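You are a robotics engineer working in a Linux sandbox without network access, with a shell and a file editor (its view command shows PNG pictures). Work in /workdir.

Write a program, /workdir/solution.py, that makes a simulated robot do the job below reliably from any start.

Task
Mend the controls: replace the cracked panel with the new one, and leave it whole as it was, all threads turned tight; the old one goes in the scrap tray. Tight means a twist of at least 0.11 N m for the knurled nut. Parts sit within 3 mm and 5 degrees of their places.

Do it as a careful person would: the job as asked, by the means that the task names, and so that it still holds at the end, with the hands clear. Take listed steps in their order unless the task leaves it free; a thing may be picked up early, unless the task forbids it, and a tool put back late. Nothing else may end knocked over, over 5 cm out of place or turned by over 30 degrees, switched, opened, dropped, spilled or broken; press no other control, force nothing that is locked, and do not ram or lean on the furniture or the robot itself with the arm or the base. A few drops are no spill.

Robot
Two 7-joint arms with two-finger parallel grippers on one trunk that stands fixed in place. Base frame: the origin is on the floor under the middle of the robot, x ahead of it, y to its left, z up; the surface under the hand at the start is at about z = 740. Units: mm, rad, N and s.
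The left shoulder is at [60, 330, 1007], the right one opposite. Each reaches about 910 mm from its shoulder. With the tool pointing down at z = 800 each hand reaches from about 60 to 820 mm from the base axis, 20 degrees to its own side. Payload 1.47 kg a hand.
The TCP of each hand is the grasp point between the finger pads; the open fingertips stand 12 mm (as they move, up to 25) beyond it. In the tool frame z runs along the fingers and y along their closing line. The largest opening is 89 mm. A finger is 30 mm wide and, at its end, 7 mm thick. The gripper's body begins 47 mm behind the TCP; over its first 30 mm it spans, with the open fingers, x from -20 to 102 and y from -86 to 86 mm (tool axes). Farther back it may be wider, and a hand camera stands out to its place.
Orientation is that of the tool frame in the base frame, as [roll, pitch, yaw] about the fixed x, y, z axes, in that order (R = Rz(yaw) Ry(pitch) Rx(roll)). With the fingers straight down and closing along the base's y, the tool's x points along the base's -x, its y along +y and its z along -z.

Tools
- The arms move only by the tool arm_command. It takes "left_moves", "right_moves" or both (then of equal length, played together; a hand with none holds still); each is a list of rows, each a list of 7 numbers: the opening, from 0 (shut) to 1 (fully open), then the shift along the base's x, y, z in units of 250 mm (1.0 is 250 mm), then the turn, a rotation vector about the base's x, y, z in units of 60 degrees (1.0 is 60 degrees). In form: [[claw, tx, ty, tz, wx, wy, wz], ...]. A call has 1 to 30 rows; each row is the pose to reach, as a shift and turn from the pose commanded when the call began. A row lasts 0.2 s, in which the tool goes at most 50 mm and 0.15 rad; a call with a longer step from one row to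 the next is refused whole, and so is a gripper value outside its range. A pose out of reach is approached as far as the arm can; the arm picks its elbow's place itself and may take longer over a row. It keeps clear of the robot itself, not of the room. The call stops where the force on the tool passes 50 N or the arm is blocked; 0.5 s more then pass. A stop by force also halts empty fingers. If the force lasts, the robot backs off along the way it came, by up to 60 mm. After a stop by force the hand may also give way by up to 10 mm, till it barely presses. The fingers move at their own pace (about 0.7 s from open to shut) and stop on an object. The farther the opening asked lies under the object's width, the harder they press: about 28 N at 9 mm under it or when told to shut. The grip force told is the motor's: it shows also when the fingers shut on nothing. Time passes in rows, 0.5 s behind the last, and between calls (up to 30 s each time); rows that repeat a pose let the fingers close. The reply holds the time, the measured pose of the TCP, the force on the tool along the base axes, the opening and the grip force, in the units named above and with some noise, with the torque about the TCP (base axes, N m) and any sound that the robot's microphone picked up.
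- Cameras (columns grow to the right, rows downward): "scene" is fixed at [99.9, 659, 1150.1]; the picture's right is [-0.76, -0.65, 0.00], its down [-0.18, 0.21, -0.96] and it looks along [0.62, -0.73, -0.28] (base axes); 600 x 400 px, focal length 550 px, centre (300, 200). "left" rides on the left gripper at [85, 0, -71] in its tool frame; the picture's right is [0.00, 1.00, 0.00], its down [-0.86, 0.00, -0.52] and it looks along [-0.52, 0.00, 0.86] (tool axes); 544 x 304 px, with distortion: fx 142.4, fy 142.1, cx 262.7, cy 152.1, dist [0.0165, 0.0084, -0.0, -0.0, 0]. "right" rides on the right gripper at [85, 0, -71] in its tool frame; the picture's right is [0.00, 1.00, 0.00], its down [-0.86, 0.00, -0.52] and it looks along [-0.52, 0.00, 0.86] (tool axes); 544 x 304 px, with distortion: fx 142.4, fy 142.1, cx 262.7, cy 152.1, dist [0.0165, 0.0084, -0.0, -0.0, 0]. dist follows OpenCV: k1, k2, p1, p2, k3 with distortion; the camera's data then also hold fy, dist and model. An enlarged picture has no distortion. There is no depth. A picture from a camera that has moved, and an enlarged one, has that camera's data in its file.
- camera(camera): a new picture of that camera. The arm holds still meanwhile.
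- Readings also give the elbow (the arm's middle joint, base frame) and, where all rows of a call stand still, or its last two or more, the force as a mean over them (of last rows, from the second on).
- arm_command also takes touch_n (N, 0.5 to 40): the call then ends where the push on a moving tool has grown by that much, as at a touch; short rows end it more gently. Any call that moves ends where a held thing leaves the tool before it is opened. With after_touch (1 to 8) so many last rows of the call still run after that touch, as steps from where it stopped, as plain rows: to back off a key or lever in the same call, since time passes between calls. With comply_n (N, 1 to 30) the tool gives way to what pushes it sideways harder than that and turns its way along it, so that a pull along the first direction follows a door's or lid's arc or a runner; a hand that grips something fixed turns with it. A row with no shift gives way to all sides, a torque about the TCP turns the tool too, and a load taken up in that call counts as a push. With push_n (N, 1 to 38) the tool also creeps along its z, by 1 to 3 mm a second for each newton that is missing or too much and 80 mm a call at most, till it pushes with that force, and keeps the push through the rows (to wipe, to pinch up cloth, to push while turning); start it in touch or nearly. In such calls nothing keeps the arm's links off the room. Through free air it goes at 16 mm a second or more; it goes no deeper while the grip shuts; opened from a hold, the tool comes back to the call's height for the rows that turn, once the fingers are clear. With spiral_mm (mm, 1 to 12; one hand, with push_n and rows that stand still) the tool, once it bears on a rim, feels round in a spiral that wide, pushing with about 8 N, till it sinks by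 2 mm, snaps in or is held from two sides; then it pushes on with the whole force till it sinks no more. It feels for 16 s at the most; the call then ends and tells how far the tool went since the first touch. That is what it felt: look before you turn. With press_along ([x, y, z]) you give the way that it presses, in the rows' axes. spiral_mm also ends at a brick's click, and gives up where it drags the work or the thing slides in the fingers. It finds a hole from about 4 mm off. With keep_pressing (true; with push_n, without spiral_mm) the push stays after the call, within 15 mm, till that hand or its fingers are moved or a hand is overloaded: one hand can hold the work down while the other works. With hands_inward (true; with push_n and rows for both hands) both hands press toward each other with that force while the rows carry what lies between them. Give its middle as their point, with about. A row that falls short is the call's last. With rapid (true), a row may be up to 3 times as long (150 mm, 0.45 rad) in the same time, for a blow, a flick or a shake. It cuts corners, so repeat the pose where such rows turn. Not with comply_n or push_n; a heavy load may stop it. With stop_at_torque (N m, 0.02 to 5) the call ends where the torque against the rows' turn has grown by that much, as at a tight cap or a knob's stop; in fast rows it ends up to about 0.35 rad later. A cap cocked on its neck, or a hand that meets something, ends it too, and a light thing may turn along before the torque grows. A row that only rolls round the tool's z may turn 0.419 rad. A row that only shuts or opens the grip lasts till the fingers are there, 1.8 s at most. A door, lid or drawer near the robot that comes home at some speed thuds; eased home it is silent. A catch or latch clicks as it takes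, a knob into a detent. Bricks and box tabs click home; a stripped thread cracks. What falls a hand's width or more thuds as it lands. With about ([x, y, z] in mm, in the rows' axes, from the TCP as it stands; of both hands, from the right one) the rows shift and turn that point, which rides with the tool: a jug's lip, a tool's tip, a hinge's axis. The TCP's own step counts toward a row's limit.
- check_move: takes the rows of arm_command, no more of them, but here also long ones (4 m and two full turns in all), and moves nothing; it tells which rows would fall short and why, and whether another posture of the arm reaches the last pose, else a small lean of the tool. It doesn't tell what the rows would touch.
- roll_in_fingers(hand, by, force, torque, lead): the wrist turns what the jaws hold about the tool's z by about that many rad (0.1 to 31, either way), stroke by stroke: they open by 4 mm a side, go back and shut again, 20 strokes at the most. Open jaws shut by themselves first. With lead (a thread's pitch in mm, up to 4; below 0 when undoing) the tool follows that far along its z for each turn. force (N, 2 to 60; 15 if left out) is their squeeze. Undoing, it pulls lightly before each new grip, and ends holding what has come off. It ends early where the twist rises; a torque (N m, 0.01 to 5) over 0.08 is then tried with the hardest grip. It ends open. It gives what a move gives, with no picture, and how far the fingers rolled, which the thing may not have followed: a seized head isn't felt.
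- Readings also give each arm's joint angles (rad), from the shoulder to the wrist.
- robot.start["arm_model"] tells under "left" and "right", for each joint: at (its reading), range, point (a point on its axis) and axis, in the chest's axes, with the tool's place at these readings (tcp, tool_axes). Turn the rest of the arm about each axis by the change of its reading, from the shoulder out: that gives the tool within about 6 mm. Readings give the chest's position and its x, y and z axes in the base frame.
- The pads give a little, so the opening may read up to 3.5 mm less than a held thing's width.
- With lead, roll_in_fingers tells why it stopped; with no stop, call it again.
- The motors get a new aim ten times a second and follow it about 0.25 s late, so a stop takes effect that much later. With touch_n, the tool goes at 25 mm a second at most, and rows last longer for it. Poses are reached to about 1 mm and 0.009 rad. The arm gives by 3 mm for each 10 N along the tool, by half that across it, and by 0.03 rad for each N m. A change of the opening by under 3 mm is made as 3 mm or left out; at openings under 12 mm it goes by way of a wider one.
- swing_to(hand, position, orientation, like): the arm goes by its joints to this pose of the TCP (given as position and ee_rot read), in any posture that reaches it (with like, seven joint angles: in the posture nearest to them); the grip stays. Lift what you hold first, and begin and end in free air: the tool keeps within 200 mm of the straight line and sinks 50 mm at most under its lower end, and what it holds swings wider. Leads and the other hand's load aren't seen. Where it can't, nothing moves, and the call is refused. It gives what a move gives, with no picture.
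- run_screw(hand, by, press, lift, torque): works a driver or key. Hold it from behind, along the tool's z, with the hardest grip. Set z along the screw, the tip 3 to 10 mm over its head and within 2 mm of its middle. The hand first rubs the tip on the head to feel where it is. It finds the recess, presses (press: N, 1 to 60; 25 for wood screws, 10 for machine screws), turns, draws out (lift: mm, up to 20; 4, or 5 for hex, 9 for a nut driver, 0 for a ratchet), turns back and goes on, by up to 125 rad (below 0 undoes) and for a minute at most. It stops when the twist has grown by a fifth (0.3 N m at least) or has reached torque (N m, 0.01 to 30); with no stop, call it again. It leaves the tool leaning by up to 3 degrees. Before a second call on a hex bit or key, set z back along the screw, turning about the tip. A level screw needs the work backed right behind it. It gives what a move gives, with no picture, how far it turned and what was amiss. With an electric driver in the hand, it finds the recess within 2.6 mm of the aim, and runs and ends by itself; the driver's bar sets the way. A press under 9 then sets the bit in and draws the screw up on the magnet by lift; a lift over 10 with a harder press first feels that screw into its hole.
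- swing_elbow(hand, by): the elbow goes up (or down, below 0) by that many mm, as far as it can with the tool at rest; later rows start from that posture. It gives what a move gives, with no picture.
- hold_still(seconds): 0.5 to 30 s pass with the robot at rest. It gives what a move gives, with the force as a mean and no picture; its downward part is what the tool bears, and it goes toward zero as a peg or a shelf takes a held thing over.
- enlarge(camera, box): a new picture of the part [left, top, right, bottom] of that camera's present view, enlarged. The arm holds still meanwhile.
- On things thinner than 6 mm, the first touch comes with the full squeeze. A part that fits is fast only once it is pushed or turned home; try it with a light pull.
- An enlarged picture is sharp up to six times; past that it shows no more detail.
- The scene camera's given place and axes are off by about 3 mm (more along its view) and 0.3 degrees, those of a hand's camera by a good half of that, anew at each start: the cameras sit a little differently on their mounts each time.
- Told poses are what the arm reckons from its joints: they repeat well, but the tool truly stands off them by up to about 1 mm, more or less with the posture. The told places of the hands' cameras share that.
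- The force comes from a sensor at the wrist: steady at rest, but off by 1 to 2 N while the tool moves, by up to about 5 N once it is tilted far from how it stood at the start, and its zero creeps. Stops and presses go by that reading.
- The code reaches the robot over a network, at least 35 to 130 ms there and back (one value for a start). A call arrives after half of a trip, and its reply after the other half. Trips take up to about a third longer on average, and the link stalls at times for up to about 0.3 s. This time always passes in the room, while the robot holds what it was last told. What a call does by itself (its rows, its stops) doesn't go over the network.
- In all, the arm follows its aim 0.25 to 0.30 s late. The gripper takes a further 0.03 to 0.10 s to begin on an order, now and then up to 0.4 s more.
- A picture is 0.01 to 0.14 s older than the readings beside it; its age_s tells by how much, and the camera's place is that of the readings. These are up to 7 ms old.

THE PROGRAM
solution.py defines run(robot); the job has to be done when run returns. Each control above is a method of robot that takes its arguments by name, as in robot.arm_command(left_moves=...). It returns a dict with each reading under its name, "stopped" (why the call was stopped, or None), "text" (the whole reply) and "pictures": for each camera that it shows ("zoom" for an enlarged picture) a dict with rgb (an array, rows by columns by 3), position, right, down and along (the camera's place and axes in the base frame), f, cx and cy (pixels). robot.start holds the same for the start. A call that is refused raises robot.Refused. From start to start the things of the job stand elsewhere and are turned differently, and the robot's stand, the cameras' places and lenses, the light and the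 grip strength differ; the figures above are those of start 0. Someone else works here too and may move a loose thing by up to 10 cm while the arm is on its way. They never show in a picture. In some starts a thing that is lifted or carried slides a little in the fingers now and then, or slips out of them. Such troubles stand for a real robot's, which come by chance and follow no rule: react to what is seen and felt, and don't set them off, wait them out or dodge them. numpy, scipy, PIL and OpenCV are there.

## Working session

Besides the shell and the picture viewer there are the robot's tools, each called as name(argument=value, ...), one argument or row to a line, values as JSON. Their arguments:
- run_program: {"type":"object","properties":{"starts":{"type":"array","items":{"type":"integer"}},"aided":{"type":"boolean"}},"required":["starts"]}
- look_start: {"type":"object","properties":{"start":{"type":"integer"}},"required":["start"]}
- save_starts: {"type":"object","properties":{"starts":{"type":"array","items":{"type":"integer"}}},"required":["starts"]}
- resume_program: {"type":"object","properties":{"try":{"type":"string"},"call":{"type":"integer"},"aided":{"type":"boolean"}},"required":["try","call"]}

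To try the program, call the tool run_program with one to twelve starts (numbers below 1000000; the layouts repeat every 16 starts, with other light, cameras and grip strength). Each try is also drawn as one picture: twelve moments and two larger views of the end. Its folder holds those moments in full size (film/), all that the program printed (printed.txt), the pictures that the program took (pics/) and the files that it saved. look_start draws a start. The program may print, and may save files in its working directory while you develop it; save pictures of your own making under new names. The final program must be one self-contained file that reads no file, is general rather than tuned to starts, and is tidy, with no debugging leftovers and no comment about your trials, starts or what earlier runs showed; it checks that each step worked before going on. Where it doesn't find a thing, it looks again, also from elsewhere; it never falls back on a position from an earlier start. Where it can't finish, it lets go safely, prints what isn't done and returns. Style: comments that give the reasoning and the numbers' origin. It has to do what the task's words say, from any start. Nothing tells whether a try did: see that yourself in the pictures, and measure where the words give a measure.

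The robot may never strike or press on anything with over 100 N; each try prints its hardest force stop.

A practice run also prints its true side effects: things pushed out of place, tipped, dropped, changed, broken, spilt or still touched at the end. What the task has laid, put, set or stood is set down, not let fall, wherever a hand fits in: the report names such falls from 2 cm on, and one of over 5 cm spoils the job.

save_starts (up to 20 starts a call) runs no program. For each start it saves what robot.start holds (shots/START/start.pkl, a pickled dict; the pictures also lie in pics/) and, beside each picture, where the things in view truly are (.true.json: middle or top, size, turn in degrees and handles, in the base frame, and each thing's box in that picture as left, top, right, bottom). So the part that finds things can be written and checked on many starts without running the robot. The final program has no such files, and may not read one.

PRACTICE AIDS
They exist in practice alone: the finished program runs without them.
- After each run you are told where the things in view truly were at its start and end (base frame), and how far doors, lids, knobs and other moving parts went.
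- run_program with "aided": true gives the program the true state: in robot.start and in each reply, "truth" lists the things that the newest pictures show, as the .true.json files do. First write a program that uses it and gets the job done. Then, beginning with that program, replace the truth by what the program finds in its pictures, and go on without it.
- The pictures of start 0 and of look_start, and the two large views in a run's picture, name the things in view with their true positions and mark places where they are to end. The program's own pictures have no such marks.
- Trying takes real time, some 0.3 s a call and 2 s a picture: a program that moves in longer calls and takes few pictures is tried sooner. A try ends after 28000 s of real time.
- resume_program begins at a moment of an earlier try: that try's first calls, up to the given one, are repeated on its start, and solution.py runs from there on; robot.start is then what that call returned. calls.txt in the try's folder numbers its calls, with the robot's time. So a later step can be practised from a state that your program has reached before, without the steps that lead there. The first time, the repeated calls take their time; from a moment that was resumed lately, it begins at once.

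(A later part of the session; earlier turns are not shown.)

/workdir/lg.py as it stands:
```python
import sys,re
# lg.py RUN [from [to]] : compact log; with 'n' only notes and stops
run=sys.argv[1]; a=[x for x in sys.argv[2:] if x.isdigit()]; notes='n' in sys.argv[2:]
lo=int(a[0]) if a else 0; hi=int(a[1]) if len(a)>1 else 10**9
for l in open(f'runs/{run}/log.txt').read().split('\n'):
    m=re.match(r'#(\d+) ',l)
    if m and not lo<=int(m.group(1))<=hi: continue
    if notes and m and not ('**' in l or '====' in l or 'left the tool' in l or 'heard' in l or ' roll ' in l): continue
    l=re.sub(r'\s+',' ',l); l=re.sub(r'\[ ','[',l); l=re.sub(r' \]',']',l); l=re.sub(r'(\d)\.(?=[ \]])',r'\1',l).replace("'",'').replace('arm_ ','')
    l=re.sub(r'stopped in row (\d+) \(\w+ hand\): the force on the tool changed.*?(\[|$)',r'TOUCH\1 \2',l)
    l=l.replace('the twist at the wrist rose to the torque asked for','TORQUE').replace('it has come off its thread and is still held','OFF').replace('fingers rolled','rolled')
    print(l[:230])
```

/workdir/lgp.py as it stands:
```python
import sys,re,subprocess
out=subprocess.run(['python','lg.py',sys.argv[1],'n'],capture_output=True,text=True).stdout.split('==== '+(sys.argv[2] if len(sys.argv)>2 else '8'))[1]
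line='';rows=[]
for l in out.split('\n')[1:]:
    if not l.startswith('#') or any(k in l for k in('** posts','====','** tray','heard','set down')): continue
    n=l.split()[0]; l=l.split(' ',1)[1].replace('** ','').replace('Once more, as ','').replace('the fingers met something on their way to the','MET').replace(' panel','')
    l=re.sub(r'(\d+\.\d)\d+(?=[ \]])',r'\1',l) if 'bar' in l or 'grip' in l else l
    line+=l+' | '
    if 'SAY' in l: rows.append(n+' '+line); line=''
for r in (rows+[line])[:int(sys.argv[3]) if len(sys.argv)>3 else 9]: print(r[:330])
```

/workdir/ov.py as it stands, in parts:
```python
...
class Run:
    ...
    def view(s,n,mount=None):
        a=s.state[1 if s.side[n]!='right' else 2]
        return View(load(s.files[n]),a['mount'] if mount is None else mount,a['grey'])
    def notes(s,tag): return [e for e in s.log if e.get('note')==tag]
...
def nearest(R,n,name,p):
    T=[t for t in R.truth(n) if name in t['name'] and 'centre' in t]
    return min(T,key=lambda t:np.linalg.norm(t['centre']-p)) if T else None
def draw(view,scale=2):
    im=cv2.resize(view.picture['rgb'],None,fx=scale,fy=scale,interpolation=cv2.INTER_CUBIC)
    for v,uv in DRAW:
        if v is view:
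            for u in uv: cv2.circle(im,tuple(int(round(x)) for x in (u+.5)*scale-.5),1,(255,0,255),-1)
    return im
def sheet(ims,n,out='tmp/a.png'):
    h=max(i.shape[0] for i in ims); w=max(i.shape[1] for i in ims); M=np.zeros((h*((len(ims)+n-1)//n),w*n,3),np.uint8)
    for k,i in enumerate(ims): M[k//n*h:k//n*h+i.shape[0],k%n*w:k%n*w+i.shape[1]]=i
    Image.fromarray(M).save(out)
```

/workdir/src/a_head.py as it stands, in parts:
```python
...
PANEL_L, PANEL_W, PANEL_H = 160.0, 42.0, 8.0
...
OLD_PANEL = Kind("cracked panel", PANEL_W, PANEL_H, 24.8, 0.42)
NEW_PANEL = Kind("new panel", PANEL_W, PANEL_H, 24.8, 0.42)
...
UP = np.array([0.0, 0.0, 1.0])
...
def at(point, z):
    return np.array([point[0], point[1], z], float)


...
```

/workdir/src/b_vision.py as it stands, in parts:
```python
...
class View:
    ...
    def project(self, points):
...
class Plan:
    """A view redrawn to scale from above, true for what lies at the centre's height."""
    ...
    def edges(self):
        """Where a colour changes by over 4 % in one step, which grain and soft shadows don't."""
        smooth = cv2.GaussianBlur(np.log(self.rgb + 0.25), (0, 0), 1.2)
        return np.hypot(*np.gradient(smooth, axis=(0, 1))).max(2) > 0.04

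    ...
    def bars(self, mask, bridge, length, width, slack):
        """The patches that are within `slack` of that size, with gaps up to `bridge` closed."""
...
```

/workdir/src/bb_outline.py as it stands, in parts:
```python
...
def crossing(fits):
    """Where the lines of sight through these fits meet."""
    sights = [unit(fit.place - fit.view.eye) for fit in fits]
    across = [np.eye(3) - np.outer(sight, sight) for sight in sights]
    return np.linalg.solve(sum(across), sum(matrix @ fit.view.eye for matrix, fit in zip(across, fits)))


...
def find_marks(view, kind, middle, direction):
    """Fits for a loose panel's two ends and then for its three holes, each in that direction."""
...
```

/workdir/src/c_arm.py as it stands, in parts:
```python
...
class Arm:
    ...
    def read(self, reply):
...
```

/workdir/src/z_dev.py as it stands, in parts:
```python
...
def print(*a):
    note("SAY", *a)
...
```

```bash
cd /workdir; python lg.py 025_start100 190 314 | grep -v "enlarge\|camera" | cut -c1-220 | head -70
```

```text
#190 947.1 r 2 [0 0 0] p=[637.3 78.3 856.1] yaw=-93.5 t=[21 116] f=[-0.2 -0.6 -0.4] gap=42.1 
#191 948.5 r 3 [0 0 0] p=[637.6 78.6 857] yaw=-93.4 t=[20 116] f=[0.1 -0.6 0.2] gap=59.9 
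#192 951.1 hold r {seconds: 2} p=[637.6 78.6 857.1] yaw=-93.4 t=[20 116] f=[0 -0.5 0.2] gap=59.9 
#192 ** DROPPED cracked panel [637.75 80.71 835.44]
#192 ** SAY Once more, as injected drop.
#193 952.9 r 6 [0 0 82.68] p=[637.1 79.4 939.6] yaw=-93.5 t=[17 261] f=[-0.1 -0.6 -0.1] gap=59.9 
#194 957.5 r 20 [-337.1 -559.4 110.4] p=[300.3 -480.3 1049.5] yaw=-123.5 t=[-1 4] f=[0.3 -0.6 0.4] gap=59.9 
#195 958.8 swin l {by: 300} p=[299.8 480.1 1049.7] yaw=123.5 t=[-2 1] f=[0.2 0.4 0] gap=88.8 [left hand out of reach, approached as far as the arm can: row 1]
#196 963.4 l 20 [345.32 -579.87 -50.02] p=[645.3 -99.5 999.1] yaw=1.1 t=[342 1] f=[0.2 0 -0.3] gap=88.8 
#198 965.1 l 5 [15.94 -12.11 -59.42] p=[660.7 -111.6 940.6] yaw=1.1 t=[345 12] f=[-0.1 0.3 -0.1] gap=88.8 
#199 ** tray [693.47 -135.28 743.68] 0.000 4.00 off[0.5 -0.3 -8.3] tilt0 yaw-90
#200 967.5 l 9 [-22.95 192.31 59.08] p=[638.1 80.7 999.1] yaw=13.5 t=[-3 -4] f=[0.1 0.6 0.2] gap=88.8 
#201 ** bar cracked panel [[657.53 114.81 767.68] 85.30 29.11]
#202 969.9 l 8 [-17.99 156.24 -109.42] p=[620.1 236.7 889.7] yaw=27.9 t=[-3 3] f=[0.1 0.5 0] gap=88.8 
#204 971.9 l 7 [-34.52 -145.73 -0.02] p=[585.6 91.1 889.8] yaw=12.9 t=[5 -3] f=[0 0.1 -0.1] gap=88.8 
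#206 974.0 l 7 [109.13 -103.02 -0.12] p=[694.4 -12.2 890.2] yaw=8.9 t=[337 58] f=[0 0.2 -0.1] gap=88.8 
#207 ** holes [637.45 109.32 805.08] [-0.25 -0.95 0.18] 5.20 0.015 off[-10.5 1.3 0.1] tilt65 yaw-95 ends 155.58 off[-9.1 0.6 10.4] tilt65 yaw-95
#207 ** grip [-40 0.087 -1] right [15.00 inf 124.00 135.00]
#208 975.9 l 5 [0 0 49.48] p=[694.6 -11.9 939] yaw=8.9 t=[340 52] f=[0.3 0.1 -0.3] gap=88.8 
#209 980.5 l 20 [-394.6 491.9 111] p=[300.3 480.2 1051] yaw=123.6 t=[3 -2] f=[0.3 0.3 0.1] gap=88.8 
#210 985.1 r 20 [334.06 547.11 -192.82] p=[634 66.5 856.7] yaw=-96.1 t=[12 79] f=[0.2 -0.8 0.2] gap=59.9 
#211 986.5 r 3 [0 0 0] p=[634 66.4 856.8] yaw=-96.1 t=[12 79] f=[-0.1 -0.6 0.2] gap=52.9 
#212 988.1 r 5 [-0 -0 -22.15] {touch_n: 5.0} p=[633.9 66.2 835.2] yaw=-96.1 t=[12 79] f=[0.1 -0.6 0.6] gap=52.9 
#213 989.5 r 4 [-0 -0 -7.55] {touch_n: 4.0} p=[634.3 66.6 827.4] yaw=-96.1 t=[12 79] f=[0.3 -1 0.4] gap=52.9 
#214 991.4 r 3 [0 0 0] {comply_n: 2} p=[636.9 65.9 828.3] yaw=-96.2 t=[15 81] f=[2.6 -1.8 1.2] gap=8.1 
#215 995.4 r 17 [0 0 34] {comply_n: 2} p=[638 66.2 860.9] yaw=-96.5 t=[-5 76] f=[0.1 -0.4 -0.1] gap=8.1 
#215 ** SAY Once more, as the cracked panel must first be laid flat and within reach.
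#216 997.0 r 5 [0 0 25.78] p=[637.7 65.9 887.2] yaw=-96.6 t=[12 88] f=[0.4 -0.6 0] gap=8.1 
#217 1001.9 r 25 [-205.39 255.35 -0.52] p=[458.6 284.9 886.6] yaw=-96.6 t=[10 91] f=[-0.1 -0.5 0.6] gap=8.1 [right hand out of reach, approached as far as the arm can: row 20 (row 20: the arm is stretched; short by 15.0 
#218 1002.7 r 6 [-26.29 36.35 0.08] p=[454.2 288.4 886.1] yaw=-96.6 t=[12 89] f=[0.2 -0.5 0.1] gap=8.1 [right hand out of reach, approached as far as the arm can: row 1 (row 1: the arm is stretched; short by 9.0 mm and 0
#219 1003.5 r 6 [-21.89 32.85 0.58] p=[449.2 292.4 884.9] yaw=-96.6 t=[12 91] f=[0.4 -0.9 0.2] gap=8.1 [right hand out of reach, approached as far as the arm can: row 1 (row 1: the arm is stretched; short by 7.0 mm and 0
#220 1004.4 r 6 [-16.89 28.85 1.78] p=[447.1 294.9 885.9] yaw=-96.5 t=[12 93] f=[0.3 -0.8 -0.1] gap=8.1 [right hand out of reach, approached as far as the arm can: row 1 (row 1: the arm is stretched; short by 9.0 mm and 
#221 1005.2 r 6 [-14.79 26.35 0.78] p=[444.8 295.7 885.6] yaw=-96.5 t=[12 91] f=[0.4 -0.7 -0.2] gap=8.1 [right hand out of reach, approached as far as the arm can: row 1 (row 1: the arm is stretched; short by 8.0 mm and 
#222 1006.0 r 5 [-12.49 25.55 1.08] p=[443.5 296.8 885.2] yaw=-96.6 t=[12 93] f=[0.5 -0.7 0.1] gap=8.1 [right hand out of reach, approached as far as the arm can: row 1 (row 1: the arm is stretched; short by 12.0 mm and 
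#223 1006.8 r 5 [-11.19 24.45 1.48] p=[442.3 297.4 885.7] yaw=-96.6 t=[12 93] f=[0.4 -0.7 0.1] gap=8.1 [right hand out of reach, approached as far as the arm can: row 1 (row 1: the arm is stretched; short by 12.0 mm and 
#223 ** SAY Once more, as the right hand does not get to [432 321 887].
#224 1007.8 r 5 [-9.99 23.85 0.98] p=[441.2 298.1 884.9] yaw=-96.6 t=[12 91] f=[0.6 -0.8 -0.1] gap=8.1 [right hand out of reach, approached as far as the arm can: row 1 (row 1: the arm is stretched; short by 12.0 mm and 
#225 1008.6 r 5 [-8.89 23.15 1.78] p=[440.4 298.8 885.2] yaw=-96.6 t=[12 93] f=[0.3 -0.6 0.1] gap=8.1 [right hand out of reach, approached as far as the arm can: row 1 (row 1: the arm is stretched; short by 11.0 mm and 0
#226 1009.4 r 5 [-8.09 22.45 1.48] p=[439.6 299.4 884.7] yaw=-96.6 t=[12 93] f=[0.1 -0.5 0] gap=8.1 [right hand out of reach, approached as far as the arm can: row 1 (row 1: the arm is stretched; short by 11.0 mm and 0.0
#227 1010.2 r 5 [-7.29 21.85 1.98] p=[438.3 300.3 885.2] yaw=-96.6 t=[12 93] f=[0.4 -0.6 -0.3] gap=8.1 [right hand out of reach, approached as far as the arm can: row 1 (row 1: the arm is stretched; short by 11.0 mm and 
#228 1011.1 r 5 [-5.99 20.95 1.48] p=[437.1 300.7 884.7] yaw=-96.6 t=[12 91] f=[0.5 -0.6 -0.2] gap=8.1 [right hand out of reach, approached as far as the arm can: row 1 (row 1: the arm is stretched; short by 10.0 mm and 
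#229 1011.9 r 5 [-4.79 20.55 1.98] p=[436.7 301.2 884.6] yaw=-96.6 t=[12 91] f=[0.4 -0.7 -0.1] gap=8.1 [right hand out of reach, approached as far as the arm can: row 1 (row 1: the arm is stretched; short by 10.0 mm and 
#230 1012.7 r 5 [-4.39 20.05 2.08] p=[435.7 301.4 885.2] yaw=-96.6 t=[12 93] f=[0.2 -0.5 -0.1] gap=8.1 [right hand out of reach, approached as far as the arm can: row 1 (row 1: the arm is stretched; short by 10.0 mm and 
#230 ** SAY Once more, as the right hand does not get to [432 321 887].
#231 1013.5 r 5 [-3.39 19.85 1.48] p=[435 302.2 885.3] yaw=-96.6 t=[12 93] f=[0.4 -0.6 -0.1] gap=8.1 [right hand out of reach, approached as far as the arm can: row 1 (row 1: the arm is stretched; short by 10.0 mm and 0.
#232 1014.3 r 5 [-2.69 19.05 1.38] p=[434.9 302.1 884.8] yaw=-96.6 t=[12 91] f=[0.3 -0.6 0] gap=8.1 [right hand out of reach, approached as far as the arm can: row 1 (row 1: the arm is stretched; short by 9.0 mm and 0.0 
#233 1015.1 r 5 [-2.59 19.15 1.88] p=[434 302.7 884.7] yaw=-96.6 t=[12 93] f=[0.3 -0.6 -0.1] gap=8.1 [right hand out of reach, approached as far as the arm can: row 1 (row 1: the arm is stretched; short by 9.0 mm and 0.0
#234 1015.9 r 5 [-1.69 18.55 1.98] p=[433.2 303.2 884.3] yaw=-96.6 t=[12 93] f=[0.3 -0.8 0.1] gap=8.1 [right hand out of reach, approached as far as the arm can: row 1 (row 1: the arm is stretched; short by 9.0 mm and 0.
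#235 1016.7 r 5 [-0.89 18.05 2.38] p=[433.3 303.1 884.3] yaw=-96.6 t=[12 93] f=[0.4 -1.1 0.1] gap=8.1 [right hand out of reach, approached as far as the arm can: row 1 (row 1: the arm is stretched; short by 9.0 mm and 0.
#236 1017.5 r 5 [-0.99 18.15 2.38] p=[432.6 303.8 884.1] yaw=-96.6 t=[12 93] f=[0.5 -0.8 0.2] gap=8.1 [right hand out of reach, approached as far as the arm can: row 1 (row 1: the arm is stretched; short by 9.0 mm and 0.
#237 1018.4 r 5 [-0.29 17.45 2.58] p=[431.8 304.1 884.9] yaw=-96.5 t=[12 91] f=[0.5 -0.9 0] gap=8.1 [right hand out of reach, approached as far as the arm can: row 1 (row 1: the arm is stretched; short by 9.0 mm and 0.0 
#237 ** SAY Once more, as the right hand does not get to [432 321 887].
#238 1019.4 r 5 [0.51 17.15 1.78] p=[431.4 304.5 884.2] yaw=-96.6 t=[12 91] f=[0.4 -0.9 0] gap=8.1 [right hand out of reach, approached as far as the arm can: row 1 (row 1: the arm is stretched; short by 8.0 mm and 0.0 r
#239 1020.4 r 5 [0.91 16.75 2.48] p=[431.5 304.5 884.3] yaw=-96.6 t=[12 91] f=[0.4 -0.8 0] gap=8.1 [right hand out of reach, approached as far as the arm can: row 1 (row 1: the arm is stretched; short by 8.0 mm and 0.0 r
#240 1021.4 r 5 [0.81 16.75 2.38] p=[431.5 304.5 884.3] yaw=-96.6 t=[12 91] f=[0.4 -0.8 -0.1] gap=8.1 [right hand out of reach, approached as far as the arm can: row 1 (row 1: the arm is stretched; short by 8.0 mm and 0.
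#241 1022.2 r 5 [0.81 16.75 2.38] p=[431.5 304.5 884.3] yaw=-96.6 t=[12 91] f=[0.3 -0.8 -0.2] gap=8.1 [right hand out of reach, approached as far as the arm can: row 1 (row 1: the arm is stretched; short by 8.0 mm and 0.
#242 1024.0 r 5 [0.81 16.75 2.38] p=[430.3 304.9 884.1] yaw=-96.6 t=[19 96] f=[0.3 -0.8 -0.2] gap=8.1 [right hand out of reach, approached as far as the arm can: row 1 (row 1: the arm is stretched; short by 9.0 mm and 0.
#243 1025.0 r 5 [2.01 16.35 2.58] p=[430 306.2 885.2] yaw=-96.6 t=[18 94] f=[0.3 -0.5 0.7] gap=8.1 [right hand out of reach, approached as far as the arm can: row 1 (row 1: the arm is stretched; short by 8.0 mm and 0.0 r
#244 1026.6 r 5 [2.31 15.05 1.48] p=[430.2 305.9 884] yaw=-96.6 t=[16 93] f=[0.3 -0.8 -0.2] gap=8.1 [right hand out of reach, approached as far as the arm can: row 1 (row 1: the arm is stretched; short by 8.0 mm and 0.0 
#244 ** SAY Once more, as the right hand does not get to [432 321 887].
#245 1027.4 r 5 [2.11 15.35 2.68] p=[430 305.7 884.8] yaw=-96.6 t=[16 93] f=[0.3 -0.7 0] gap=8.1 [right hand out of reach, approached as far as the arm can: row 1 (row 1: the arm is stretched; short by 8.0 mm and 0.0 rad
#246 1028.2 r 5 [2.31 15.55 1.88] p=[430 305.6 884.3] yaw=-96.6 t=[17 93] f=[0.4 -0.7 -0.2] gap=8.1 [right hand out of reach, approached as far as the arm can: row 1 (row 1: the arm is stretched; short by 8.0 mm and 0.0 
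#247 1029.0 r 5 [2.31 15.65 2.38] p=[429.3 306.6 884.4] yaw=-96.5 t=[16 93] f=[0.5 -0.7 -0.2] gap=8.1 [right hand out of reach, approached as far as the arm can: row 1 (row 1: the arm is stretched; short by 7.0 mm and 0.
#248 1029.8 r 5 [3.01 14.65 2.28] p=[429.4 306.5 884.1] yaw=-96.5 t=[16 93] f=[0.6 -0.7 -0.2] gap=8.1 [right hand out of reach, approached as far as the arm can: row 1 (row 1: the arm is stretched; short by 8.0 mm and 0.
#249 1030.6 r 5 [2.91 14.75 2.58] p=[429.4 306.5 884.1] yaw=-96.5 t=[16 93] f=[0.5 -0.8 -0.4] gap=8.1 [right hand out of reach, approached as far as the arm can: row 1 (row 1: the arm is stretched; short by 8.0 mm and 0.
#250 1031.5 r 5 [2.91 14.75 2.58] p=[428.6 307 884] yaw=-96.6 t=[17 93] f=[0.5 -0.6 -0.4] gap=8.1 [right hand out of reach, approached as far as the arm can: row 1 (row 1: the arm is stretched; short by 8.0 mm and 0.0 ra
#251 1032.3 r 4 [3.71 14.25 2.68] p=[428.7 306.9 884] yaw=-96.6 t=[17 93] f=[0.5 -0.8 -0.2] gap=8.1 [right hand out of reach, approached as far as the arm can: row 1 (row 1: the arm is stretched; short by 15.0 mm and 0.0
#251 ** SAY Once more, as the right hand does not get to [432 321 887].
#252 1033.1 r 5 [3.61 14.35 2.68] p=[428.7 306.9 884] yaw=-96.6 t=[17 93] f=[0.6 -0.7 -0.2] gap=8.1 [right hand out of reach, approached as far as the arm can: row 1 (row 1: the arm is stretched; short by 8.0 mm and 0.0 
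#253 1034.1 r 5 [3.61 14.35 2.68] p=[428.7 306.9 884] yaw=-96.6 t=[17 93] f=[0.4 -0.6 -0.3] gap=8.1 [right hand out of reach, approached as far as the arm can: row 1 (row 1: the arm is stretched; short by 8.0 mm and 0.0 
```

```bash
cd /workdir && python lgp.py 025_start106 8 18 | cut -c1-420
```

```text
#252 bar new [[600.5 -65.8 767.9] 1.0 7.7] | holes [604.52 -65.64 757.15] [-1 -0.01 -0] 0.429 0.732 off[-0.5 0.4 -0.8] tilt0 yaw0 ends 157.51 off[-1 0.1 3.6] tilt0 yaw0 | grip [0 0.0 1] left [0.0 120.0 120.0] | DROPPED new [536.97 78.49 836.43] | SAY injected drop. | 
#272 bar new [[581.5 91.5 767.9] 111.8 10.1] | bar new [[589.1 83.7 767.9] 112.3 11.5] | holes [574.92 98.74 772.01] [-0.51 0.77 0.38] 11.10 0.012 off[2.9 9.7 -21] tilt165 yaw-68 ends 164.50 off[4.2 11.5 -19.9] tilt165 yaw-68 | grip [0 0.0 1] left [153.0 273.0 273.0] | SAY MET new. | 
#307 bar new [[578.5 90.4 767.9] 112.0 9.7] | holes [580.63 95.61 765.53] [-0.51 0.79 0.36] 14.21 0.017 off[8.6 6.6 -27.5] tilt165 yaw-68 ends 208.44 off[21.2 -4 -31.9] tilt165 yaw-68 | bar new [[780.2 236.5 767.9] 90.0 10.0] | bar new [[586.0 98.4 767.9] 111.8 11.8] | holes [578.83 88.1 781.45] [-0.5 0.84 0.21] 14.12 -0.003 off
#343 bar new [[578.3 89.7 767.9] 111.8 9.3] | holes [584.59 87.77 774.16] [-0.56 0.77 0.31] 23.22 0.003 off[12.6 -1.2 -18.8] tilt165 yaw-68 ends 189.73 off[13.8 -2.3 -20.1] tilt165 yaw-68 | bar new [[780.2 235.5 767.9] 90.0 10.0] | bar new [[585.4 98.4 767.9] 111.8 9.5] | bar new [[593.3 89.1 767.9] 111.8 16.2] | holes [574.1 98
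#379 bar new [[548.7 92.8 767.9] 105.9 2.3] | bar new [[775.2 241.2 767.9] 90.0 14.0] | bar new [[564.0 97.2 767.9] 106.1 34.8] | holes [547.12 92.2 776.79] [-0.23 0.97 0.11] 17.85 0.021 off[1.1 4.2 -13.2] tilt175 yaw-74 ends 177.05 off[4 1.8 -19.6] tilt175 yaw-74 | bar new [[828.8 340.9 767.9] 37.6 2.8] | holes [820.69 333.02 8
#411 bar new [[549.8 88.8 767.9] 105.9 7.0] | bar new [[553.0 86.9 767.9] 105.6 10.4] | bar new [[563.9 97.2 767.9] 106.6 35.7] | bar new [[563.0 88.1 767.9] 105.9 5.1] | holes [545.17 107.48 787.56] [-0.43 0.9 0.03] 30.84 -0.000 off[-0.8 19.5 -2.4] tilt175 yaw-74 ends 121.27 off[-4.9 25.8 0.8] tilt175 yaw-74 | SAY the new is no
#443 bar new [[549.6 88.5 767.9] 105.9 7.5] | holes [552.5 91.36 772.51] [-0.32 0.93 0.2] 13.52 0.009 off[6.5 3.4 -17.5] tilt175 yaw-74 ends 197.47 off[12.8 -2.9 -27] tilt175 yaw-74 | bar new [[775.2 241.2 767.9] 90.0 14.0] | bar new [[557.1 95.6 767.9] 106.6 6.9] | holes [529.54 109.86 796.89] [0.02 0.96 -0.29] 41.94 -0.001 off
#475 bar new [[549.9 88.7 767.9] 106.1 7.2] | holes [555.66 86.42 778.82] [-0.46 0.86 0.21] 18.09 0.002 off[9.7 -1.6 -11.2] tilt175 yaw-74 ends 200.87 off[12.9 -5.7 -18.6] tilt175 yaw-74 | bar new [[552.6 86.8 767.9] 105.5 11.2] | holes [535.71 111.95 791.7] [0.1 -0.97 0.24] 40.88 0.001 off[-10.3 23.9 1.7] tilt175 yaw-74 ends 11
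#507 bar new [[549.8 89.1 767.9] 105.9 6.4] | holes [538.26 110.54 784.04] [-0.01 -0.96 0.26] 44.36 0.011 off[-7.7 22.5 -6] tilt175 yaw-74 ends 122.74 off[-7.1 21.2 -2.5] tilt175 yaw-74 | bar new [[774.2 242.2 767.9] 90.0 12.0] | bar new [[559.9 96.7 767.9] 106.7 18.6] | bar new [[562.7 88.3 767.9] 106.8 7.2] | SAY the new is no
#534 bar new [[548.6 91.9 767.9] 105.6 0.3] | holes [541.58 105.38 790.16] [-0.27 0.96 -0.08] 31.89 -0.001 off[-4.4 17.4 0.2] tilt175 yaw-74 ends 109.97 off[-6.9 23.5 2.9] tilt175 yaw-74 | bar new [[775.2 240.2 767.9] 90.0 14.0] | bar new [[556.7 95.7 767.9] 106.5 7.2] | holes [551.4 91.6 773.11] [-0.29 0.94 0.17] 17.64 0.011 of
#549 bar new [[551.5 89.7 767.9] 106.2 9.7] | holes [546.95 91.96 777.9] [-0.23 0.97 0.1] 14.91 0.010 off[1 4 -12.1] tilt175 yaw-74 ends 169.95 off[3.1 4.8 -15.1] tilt175 yaw-74 | grip [0 0.0 1] left [139.0 259.0 259.0] | drawn [-45 45 0] [1.8 -2.2 5.2]  | SAY the new first had to be slid into the open. | 
#606 bar new [[548.1 95.8 767.9] 102.8 8.3] | holes [534.36 110 798.7] [0.11 -0.96 0.25] 23.79 -0.002 off[-8.6 16 8.7] tilt175 yaw-77 ends 122.96 off[-9.5 18.5 7.8] tilt175 yaw-77 | bar new [[552.0 98.1 767.9] 103.2 9.8] | bar new [[555.3 102.5 767.9] 103.3 6.4] | holes [545.62 95.07 779.05] [-0.28 0.94 0.2] 7.60 0.004 off[2.6 1
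#618 SAY the posts are not to be seen. | 
#624 SAY the posts are not to be seen. | 
#630 SAY the posts are not to be seen. | 
#636 SAY the posts are not to be seen. | 
```

```bash
cd /workdir && cat > v1.py <<'E'
from ov import *
R=Run('025_start106')
ns=[n for n in R.files if 262<=n<=290][:6]+[n for n in R.files if 345<=n<=365][:4]+[n for n in R.files if 606<=n<=616][:2]
print(ns)
ims=[cv2.resize(R.view(n).picture['rgb'],(544,304)) for n in ns]
sheet(ims,3)
E
timeout 100 python v1.py;  python lg.py 025_start106 580 620 | grep -v "enlarge\|camera" | cut -c1-220 | tail -32
```

```text
[263, 265, 267, 269, 277, 279, 349, 351, 353, 355, 614, 616]
#603 ** worked {comply_n: 1} 28.13 [0.5 -0.4] [0.5 0.3 7.7]
#604 1548.2 l 10 [0 0 0] {push_n: 8, press_along: [0, 0, -1], spiral_mm: 3} p=[523.6 153.2 834.1] yaw=95.4 t=[-13 20] f=[-0.3 1.6 7.5] gap=42.0 [the left tool went since the first touch: [2.9, -0.1, -0.1]]
#604 ** worked {spiral_mm: 3} 28.03 [3 0.3] [-0.3 1.6 7.5]
#605 1550.7 l 10 [0 0 0] {push_n: 8, press_along: [0, 0, -1], comply_n: 1} p=[523.8 153.2 834] yaw=96.4 t=[-13 22] f=[-0.2 0.8 7.9] gap=42.0 
#605 ** worked {comply_n: 1} 27.93 [0.2 0] [-0.2 0.8 7.9]
#606 1562.3 l 10 [0 0 0] {push_n: 8, press_along: [0, 0, -1], spiral_mm: 3} p=[526.9 149.7 819.7] yaw=97.2 t=[11 1] f=[1 -0.2 1.3] gap=42.0 stopped in row 10 (left hand): it sank and bears again, or is held from two side
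#606 ** worked {spiral_mm: 3} 13.63 [3.1 -3.5] [1 -0.2 1.3]
#606 ** SAY Once more, as the new panel does not go on.
#607 1564.1 l 6 [0 0 37.28] p=[526.8 150.4 857.4] yaw=97.2 t=[7 8] f=[0.4 -0.1 0.1] gap=42.0 
#608 1569.5 l 24 [-167.27 -254.45 -0.42] p=[359.5 -104.5 856.3] yaw=97.3 t=[-5 8] f=[0.4 -0.2 0.1] gap=42.0 
#609 1573.3 l 16 [-0 -0 -79.38] {touch_n: 6.0} p=[359.9 -104.2 777.2] yaw=97.3 t=[-7 8] f=[0.2 -0.1 0.3] gap=42.0 
#610 1577.0 l 21 [-0 -0 -20.28] {touch_n: 5.0} p=[359.3 -104.7 765.8] yaw=97.3 t=[-7 8] f=[0.6 -0.1 1.1] gap=42.0 TOUCH16 
#610 ** set down new panel 0.880
#611 1578.4 l 3 [0 0 0] p=[359.2 -104.7 765.8] yaw=97.3 t=[-7 8] f=[0.5 0.1 0.7] gap=54.4 
#612 1580.2 l 6 [0 0 91.18] p=[359.9 -104.7 856.9] yaw=97.3 t=[-7 8] f=[0.1 -0.1 0.6] gap=54.4 
#613 1583.7 l 15 [164.68 214.4 8.08] p=[524 110 864.9] yaw=-173.3 t=[-1 -1] f=[0.2 -0.1 0.6] gap=54.4 
#614 ** posts [0.71 0.85] 0.034 0.073
#615 1585.3 l 4 [-19.28 -2.69 20.08] p=[505.2 107.2 885.1] yaw=-173.3 t=[-2 3] f=[0.5 -0.2 0.8] gap=54.4 
#616 ** posts [-10.18 4.85] 0.041 0.141
#617 1589.1 l 4 [39.24 4.89 -0.12] p=[544.1 112.1 885] yaw=-172.8 t=[-2 3] f=[0.2 -0.2 0.7] gap=54.4 
#618 ** posts [-19.11 5.62] -0.083 0.219
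#618 ** SAY Once more, as the posts are not to be seen.
#619 1604.0 l 4 [-19.52 -2.4 -20.02] p=[524.8 109.9 864.7] yaw=-173.3 t=[4 -3] f=[0.4 0 0.6] gap=54.4 
#620 ** posts [-3.19 -0.25] 0.032 0.073
Traceback (most recent call last):
 File "solution.py", line 1546, in run
 job.persist(step)
 ~~~~~~~~~~~^^^^^^
 File "solution.py", line 1447, in persist
 raise Unfinished("one step has failed again and again")
<run_path>.Unfinished: one step has failed again and again
```

View /workdir/tmp/a.png

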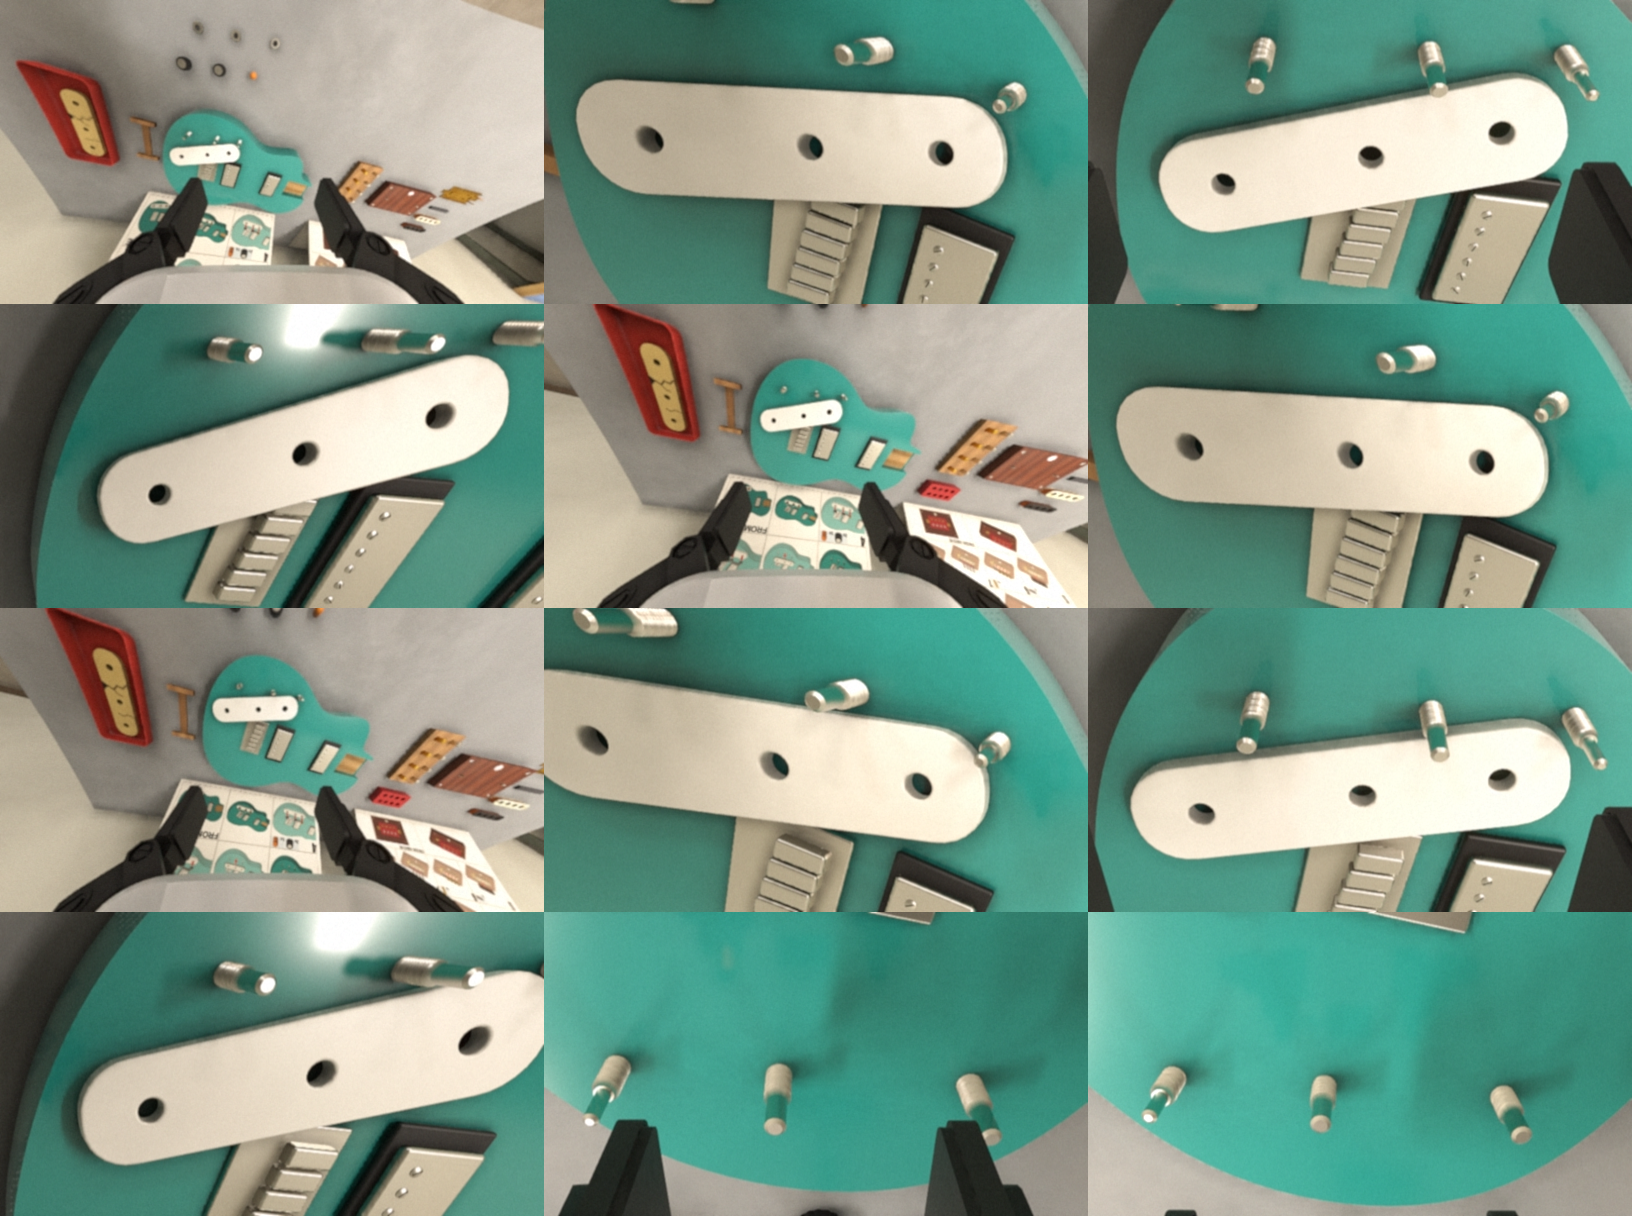

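```bash
cd /workdir && cat > v1.py <<'E'
from ov import *
R=Run('025_start106')
ims=[]
for n in (265,267,269,351,353,355):
    T=nearest(R,n,'new panel',np.zeros(3)); c=np.array(T['centre'])
    v=R.view(n); P=Plan(v,at(c,790),130,1.0)
    im=np.clip(P.bright*110,0,255).astype(np.uint8)
    im=np.dstack([im,im,np.where(P.neutral,im,im//2+100)])
    ims.append(im)
    P=Plan(v,at(c,790),130,2.0)
    print(n,c,np.percentile(P.bright[P.neutral],[10,30,50,70,90]))
    for br in (14,2):
        print('   ',br,[[ (round(b.misfit),round(b.length)) for b in P.bars(binary_fill_holes(P.neutral&(P.bright>l)),br,160,42,45)] for l in (1.1,1.2,1.3,1.4,1.55,1.7)])
sheet(ims,6)
E
timeout 100 python v1.py
```

```text
265 [572.  89. 789.] [0.74 0.94 1.03 1.15 1.4 ]
    14 [[], [], [], [], [], []]
    2 [[], [], [], [], [], []]
267 [572.  89. 789.] [0.6  1.04 1.37 1.47 1.53]
    14 [[], [], [], [(44, 159)], [], []]
    2 [[(22, 162)], [(15, 162)], [(15, 160)], [(13, 160)], [], []]
269 [572.  89. 789.] [0.52 1.01 1.19 1.37 1.52]
    14 [[], [], [(43, 117)], [], [], []]
    2 [[(8, 162)], [(7, 160)], [(43, 117)], [], [], []]
351 [546.  88. 786.] [0.84 1.03 1.12 1.38 1.49]
    14 [[(44, 165)], [(45, 115)], [], [], [], []]
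    2 [[(9, 154)], [], [], [], [], []]
353 [546.  88. 786.] [0.63 1.06 1.4  1.51 1.55]
    14 [[], [], [(33, 165)], [(31, 163)], [], []]
    2 [[(6, 158)], [(6, 158)], [(6, 157)], [(4, 156)], [], []]
355 [546.  88. 786.] [0.66 1.14 1.27 1.39 1.45]
    14 [[], [], [], [], [], []]
    2 [[(43, 156)], [(8, 156)], [], [], [], []]
```

View /workdir/tmp/a.png

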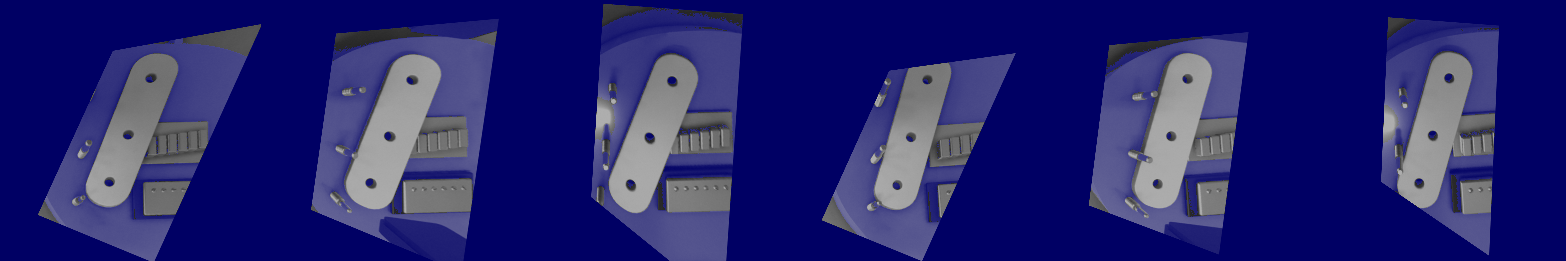

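```bash
cd /workdir && cat > t_pan.py <<'E'
from ov import *
import sys,os
KP={'cracked panel':OLD_PANEL,'new panel':NEW_PANEL}
def variant(name):
    def fp(view, kind, around, half):
        plan = Plan(view, around, half, 2.0)
        LV=(1.1, 1.2, 1.3, 1.4, 1.55)
        if name=='a': ms=[(plan.neutral & (plan.bright > l),14) for l in LV]
        if name=='b': ms=[(plan.neutral & (plan.bright > l),0) for l in LV]
        if name=='c':
            sm=plan.neutral&~plan.edges(); ms=[(m & (plan.bright > l),0) for l in LV for m in (plan.neutral,sm)]
        if name=='d':
            sm=plan.neutral&~plan.edges(); ms=[(m & (plan.bright > l),0) for l in (1.0,)+LV for m in (plan.neutral,sm)]
        bars = [bar for mask,br in ms for bar in plan.bars(mask, br, PANEL_L, PANEL_W, 45)]
        return min(bars, key=lambda bar: bar.misfit, default=None)
    return fp
res={k:[] for k in 'abcd'}
for name in sorted(os.path.basename(p) for p in glob.glob('runs/02[1-5]_*')):
    try: R=Run(name)
    except Exception: continue
    seen={}
    for e in R.notes('bar'):
        if e['a'][0]!='new panel': continue
        kind=NEW_PANEL; n=e['n']
        T=nearest(R,n,kind.name,np.zeros(3))
        if T is None: continue
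        c=np.array(T['centre']); key=tuple(c.round(-1)); seen[key]=seen.get(key,0)+1
        if seen[key]>3: continue
        ns=[c_['n'] for c_ in R.calls if c_['n']>n][:3]
        close=len(ns)==3 and all('zoom' in R.files.get(k,'') for k in ns)
        view=R.view(n); vs=[R.view(k) for k in ns] if close else []
        for v in 'abcd':
            find_panel=variant(v)
            bar=find_panel(view,kind,at(c+[20,20,0],768),220)
            r=dict(name=name,n=n,rough=99,holes=None,tilt=T['tilt'],z=c[2])
            if bar is not None:
                sight=bar.middle-view.eye
                z=np.clip(view.eye[2]+sight[2]*PANEL_L/bar.length,748,815); mid=view.eye+sight*(z-view.eye[2])/sight[2]
                r['rough']=np.linalg.norm(mid-c-UP*4)
                if close and r['rough']<40:
                    rows=[x for x in (find_marks(k,kind,mid,bar.direction) for k in vs) if x]; r['holes']=99; r['ends']=99
                    if len(rows)>1:
                        best=[sorted(f,key=lambda f:-f.score)[:2] for f in zip(*rows)]
                        m=np.array([crossing(b) for b in best]); r['ends']=np.linalg.norm(m[:2].mean(0)-c-UP*4)
                        if min(b[1].score for b in best[2:])>0.3: r['holes']=np.linalg.norm((m[2]+m[4])/2-UP*4-c)
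            res[v].append(r); DRAW.clear()
for v,rs in res.items():
    ro=np.array([r['rough'] for r in rs]); fl=[r for r in rs if r['holes'] is not None and min(r['tilt'],180-r['tilt'])<30]; le=[r for r in rs if r['holes'] is not None and min(r['tilt'],180-r['tilt'])>=30]
    print(v,len(rs),'rough<10',(ro<10).sum(),'<20',(ro<20).sum(),'<40',(ro<40).sum(),'| flat',len(fl),'holes ok',sum(r['holes']<4 for r in fl),'| leaning',len(le),sorted(round(r['ends']) for r in le))
    print('   bad',[(r['name'][1:3]+'.'+r['name'][9:],r['n']) for r in fl if r['holes']>=4],'lost',[(r['name'][1:3]+'.'+r['name'][9:],r['n']) for r in rs if r['rough']>=40])
E
time timeout 550 python t_pan.py
```

```text
a 223 rough<10 197 <20 207 <40 211 | flat 205 holes ok 187 | leaning 4 [4, 7, 14, 20]
   bad [('22.9', 289), ('24.12', 274), ('24.12', 282), ('24.8', 289), ('25.102', 467), ('25.103', 237), ('25.105', 346), ('25.106', 255), ('25.106', 263), ('25.106', 277), ('25.106', 349), ('25.106', 357), ('25.106', 365), ('25.106', 555), ('25.106', 571), ('25.110', 303), ('25.110', 318), ('25.110', 335)] lost [('21.15', 250), ('22.4', 30), ('22.7', 333), ('23.4', 30), ('23.5', 351), ('24.8', 297), ('25.100', 33), ('25.101', 395), ('25.101', 409), ('25.105', 411), ('25.105', 458), ('25.106', 563)]
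b 223 rough<10 205 <20 212 <40 213 | flat 207 holes ok 188 | leaning 4 [4, 7, 14, 20]
   bad [('22.9', 289), ('24.12', 274), ('24.12', 282), ('24.8', 289), ('25.102', 467), ('25.103', 237), ('25.105', 346), ('25.106', 255), ('25.106', 263), ('25.106', 277), ('25.106', 349), ('25.106', 357), ('25.106', 365), ('25.106', 555), ('25.106', 563), ('25.106', 571), ('25.110', 303), ('25.110', 318), ('25.110', 335)] lost [('22.4', 30), ('22.7', 333), ('23.4', 30), ('23.5', 351), ('24.8', 297), ('25.100', 33), ('25.101', 409), ('25.105', 366), ('25.105', 411), ('25.105', 458)]
c 223 rough<10 164 <20 182 <40 213 | flat 207 holes ok 186 | leaning 4 [3, 4, 13, 20]
   bad [('22.9', 289), ('24.11', 320), ('24.12', 274), ('24.12', 282), ('24.8', 289), ('25.102', 467), ('25.103', 237), ('25.104', 297), ('25.105', 346), ('25.106', 255), ('25.106', 263), ('25.106', 277), ('25.106', 349), ('25.106', 357), ('25.106', 365), ('25.106', 555), ('25.106', 563), ('25.106', 571), ('25.110', 303), ('25.110', 318), ('25.110', 335)] lost [('22.4', 30), ('22.7', 333), ('23.4', 30), ('23.5', 351), ('24.8', 297), ('25.100', 33), ('25.101', 409), ('25.105', 366), ('25.105', 411), ('25.105', 458)]
d 223 rough<10 158 <20 182 <40 213 | flat 207 holes ok 187 | leaning 4 [3, 4, 13, 20]
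   bad [('22.9', 289), ('24.11', 320), ('24.12', 274), ('24.12', 282), ('24.8', 289), ('25.102', 467), ('25.103', 237), ('25.104', 297), ('25.106', 255), ('25.106', 263), ('25.106', 277), ('25.106', 349), ('25.106', 357), ('25.106', 365), ('25.106', 555), ('25.106', 563), ('25.106', 571), ('25.110', 303), ('25.110', 318), ('25.110', 335)] lost [('22.4', 30), ('22.7', 333), ('23.4', 30), ('23.5', 351), ('24.8', 297), ('25.100', 33), ('25.101', 409), ('25.105', 366), ('25.105', 411), ('25.105', 458)]
real	2m17.610s
user	2m15.400s
sys	0m4.822s
```

```bash
cd /workdir && cat > v1.py <<'E'
from ov import *
src=open('t_pan.py').read(); exec(src[src.index('def variant'):src.index('res={')])
find_panel=variant('b'); ims=[]
for name,n in (('025_start106',263),('025_start110',303),('025_start103',237),('025_start102',467)):
    R=Run(name)
    T=nearest(R,n,'new panel',np.zeros(3)); c=np.array(T['centre']); view=R.view(n)
    bar=find_panel(view,NEW_PANEL,at(c,768),220); sight=bar.middle-view.eye
    z=np.clip(view.eye[2]+sight[2]*PANEL_L/bar.length,748,815); mid=view.eye+sight*(z-view.eye[2])/sight[2]
    print(name,c,T['tilt'],mid-c)
    for k in [c_['n'] for c_ in R.calls if c_['n']>n][:3]:
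        v=R.view(k); r=find_marks(v,NEW_PANEL,mid,bar.direction)
        print('  ',r and [round(f.score,2) for f in r])
        if r: DRAW.append((v,v.project([f.place for f in r[:2]])))
        ims.append(cv2.resize(draw(v,2),(544,304)))
sheet(ims,3)
E
timeout 100 python v1.py
```

```text
025_start106 [572.  89. 789.] 165 [ 3.14  0.13 -2.2 ]
   [-41.9, -41.9, 0.01, 0.18, 0.74]
   None
   [-39.3, -39.3, -0.0, -0.0, 0.71]
025_start110 [540.  37. 784.] 0 [ 1.61  0.47 -2.26]
   [-20.28, -20.28, 0.77, 0.19, 0.78]
   [-16.84, -16.84, 0.8, 0.12, 0.8]
   [-16.76, -16.76, 0.78, 0.08, 0.77]
025_start103 [644. -91. 754.] 0 [2.5  0.69 4.18]
   None
   None
   None
025_start102 [501. 166. 784.] 0 [ 1.77 -0.72 -4.07]
   None
   None
   [-31.4, -31.4, 0.12, 0.01, 0.02]
```

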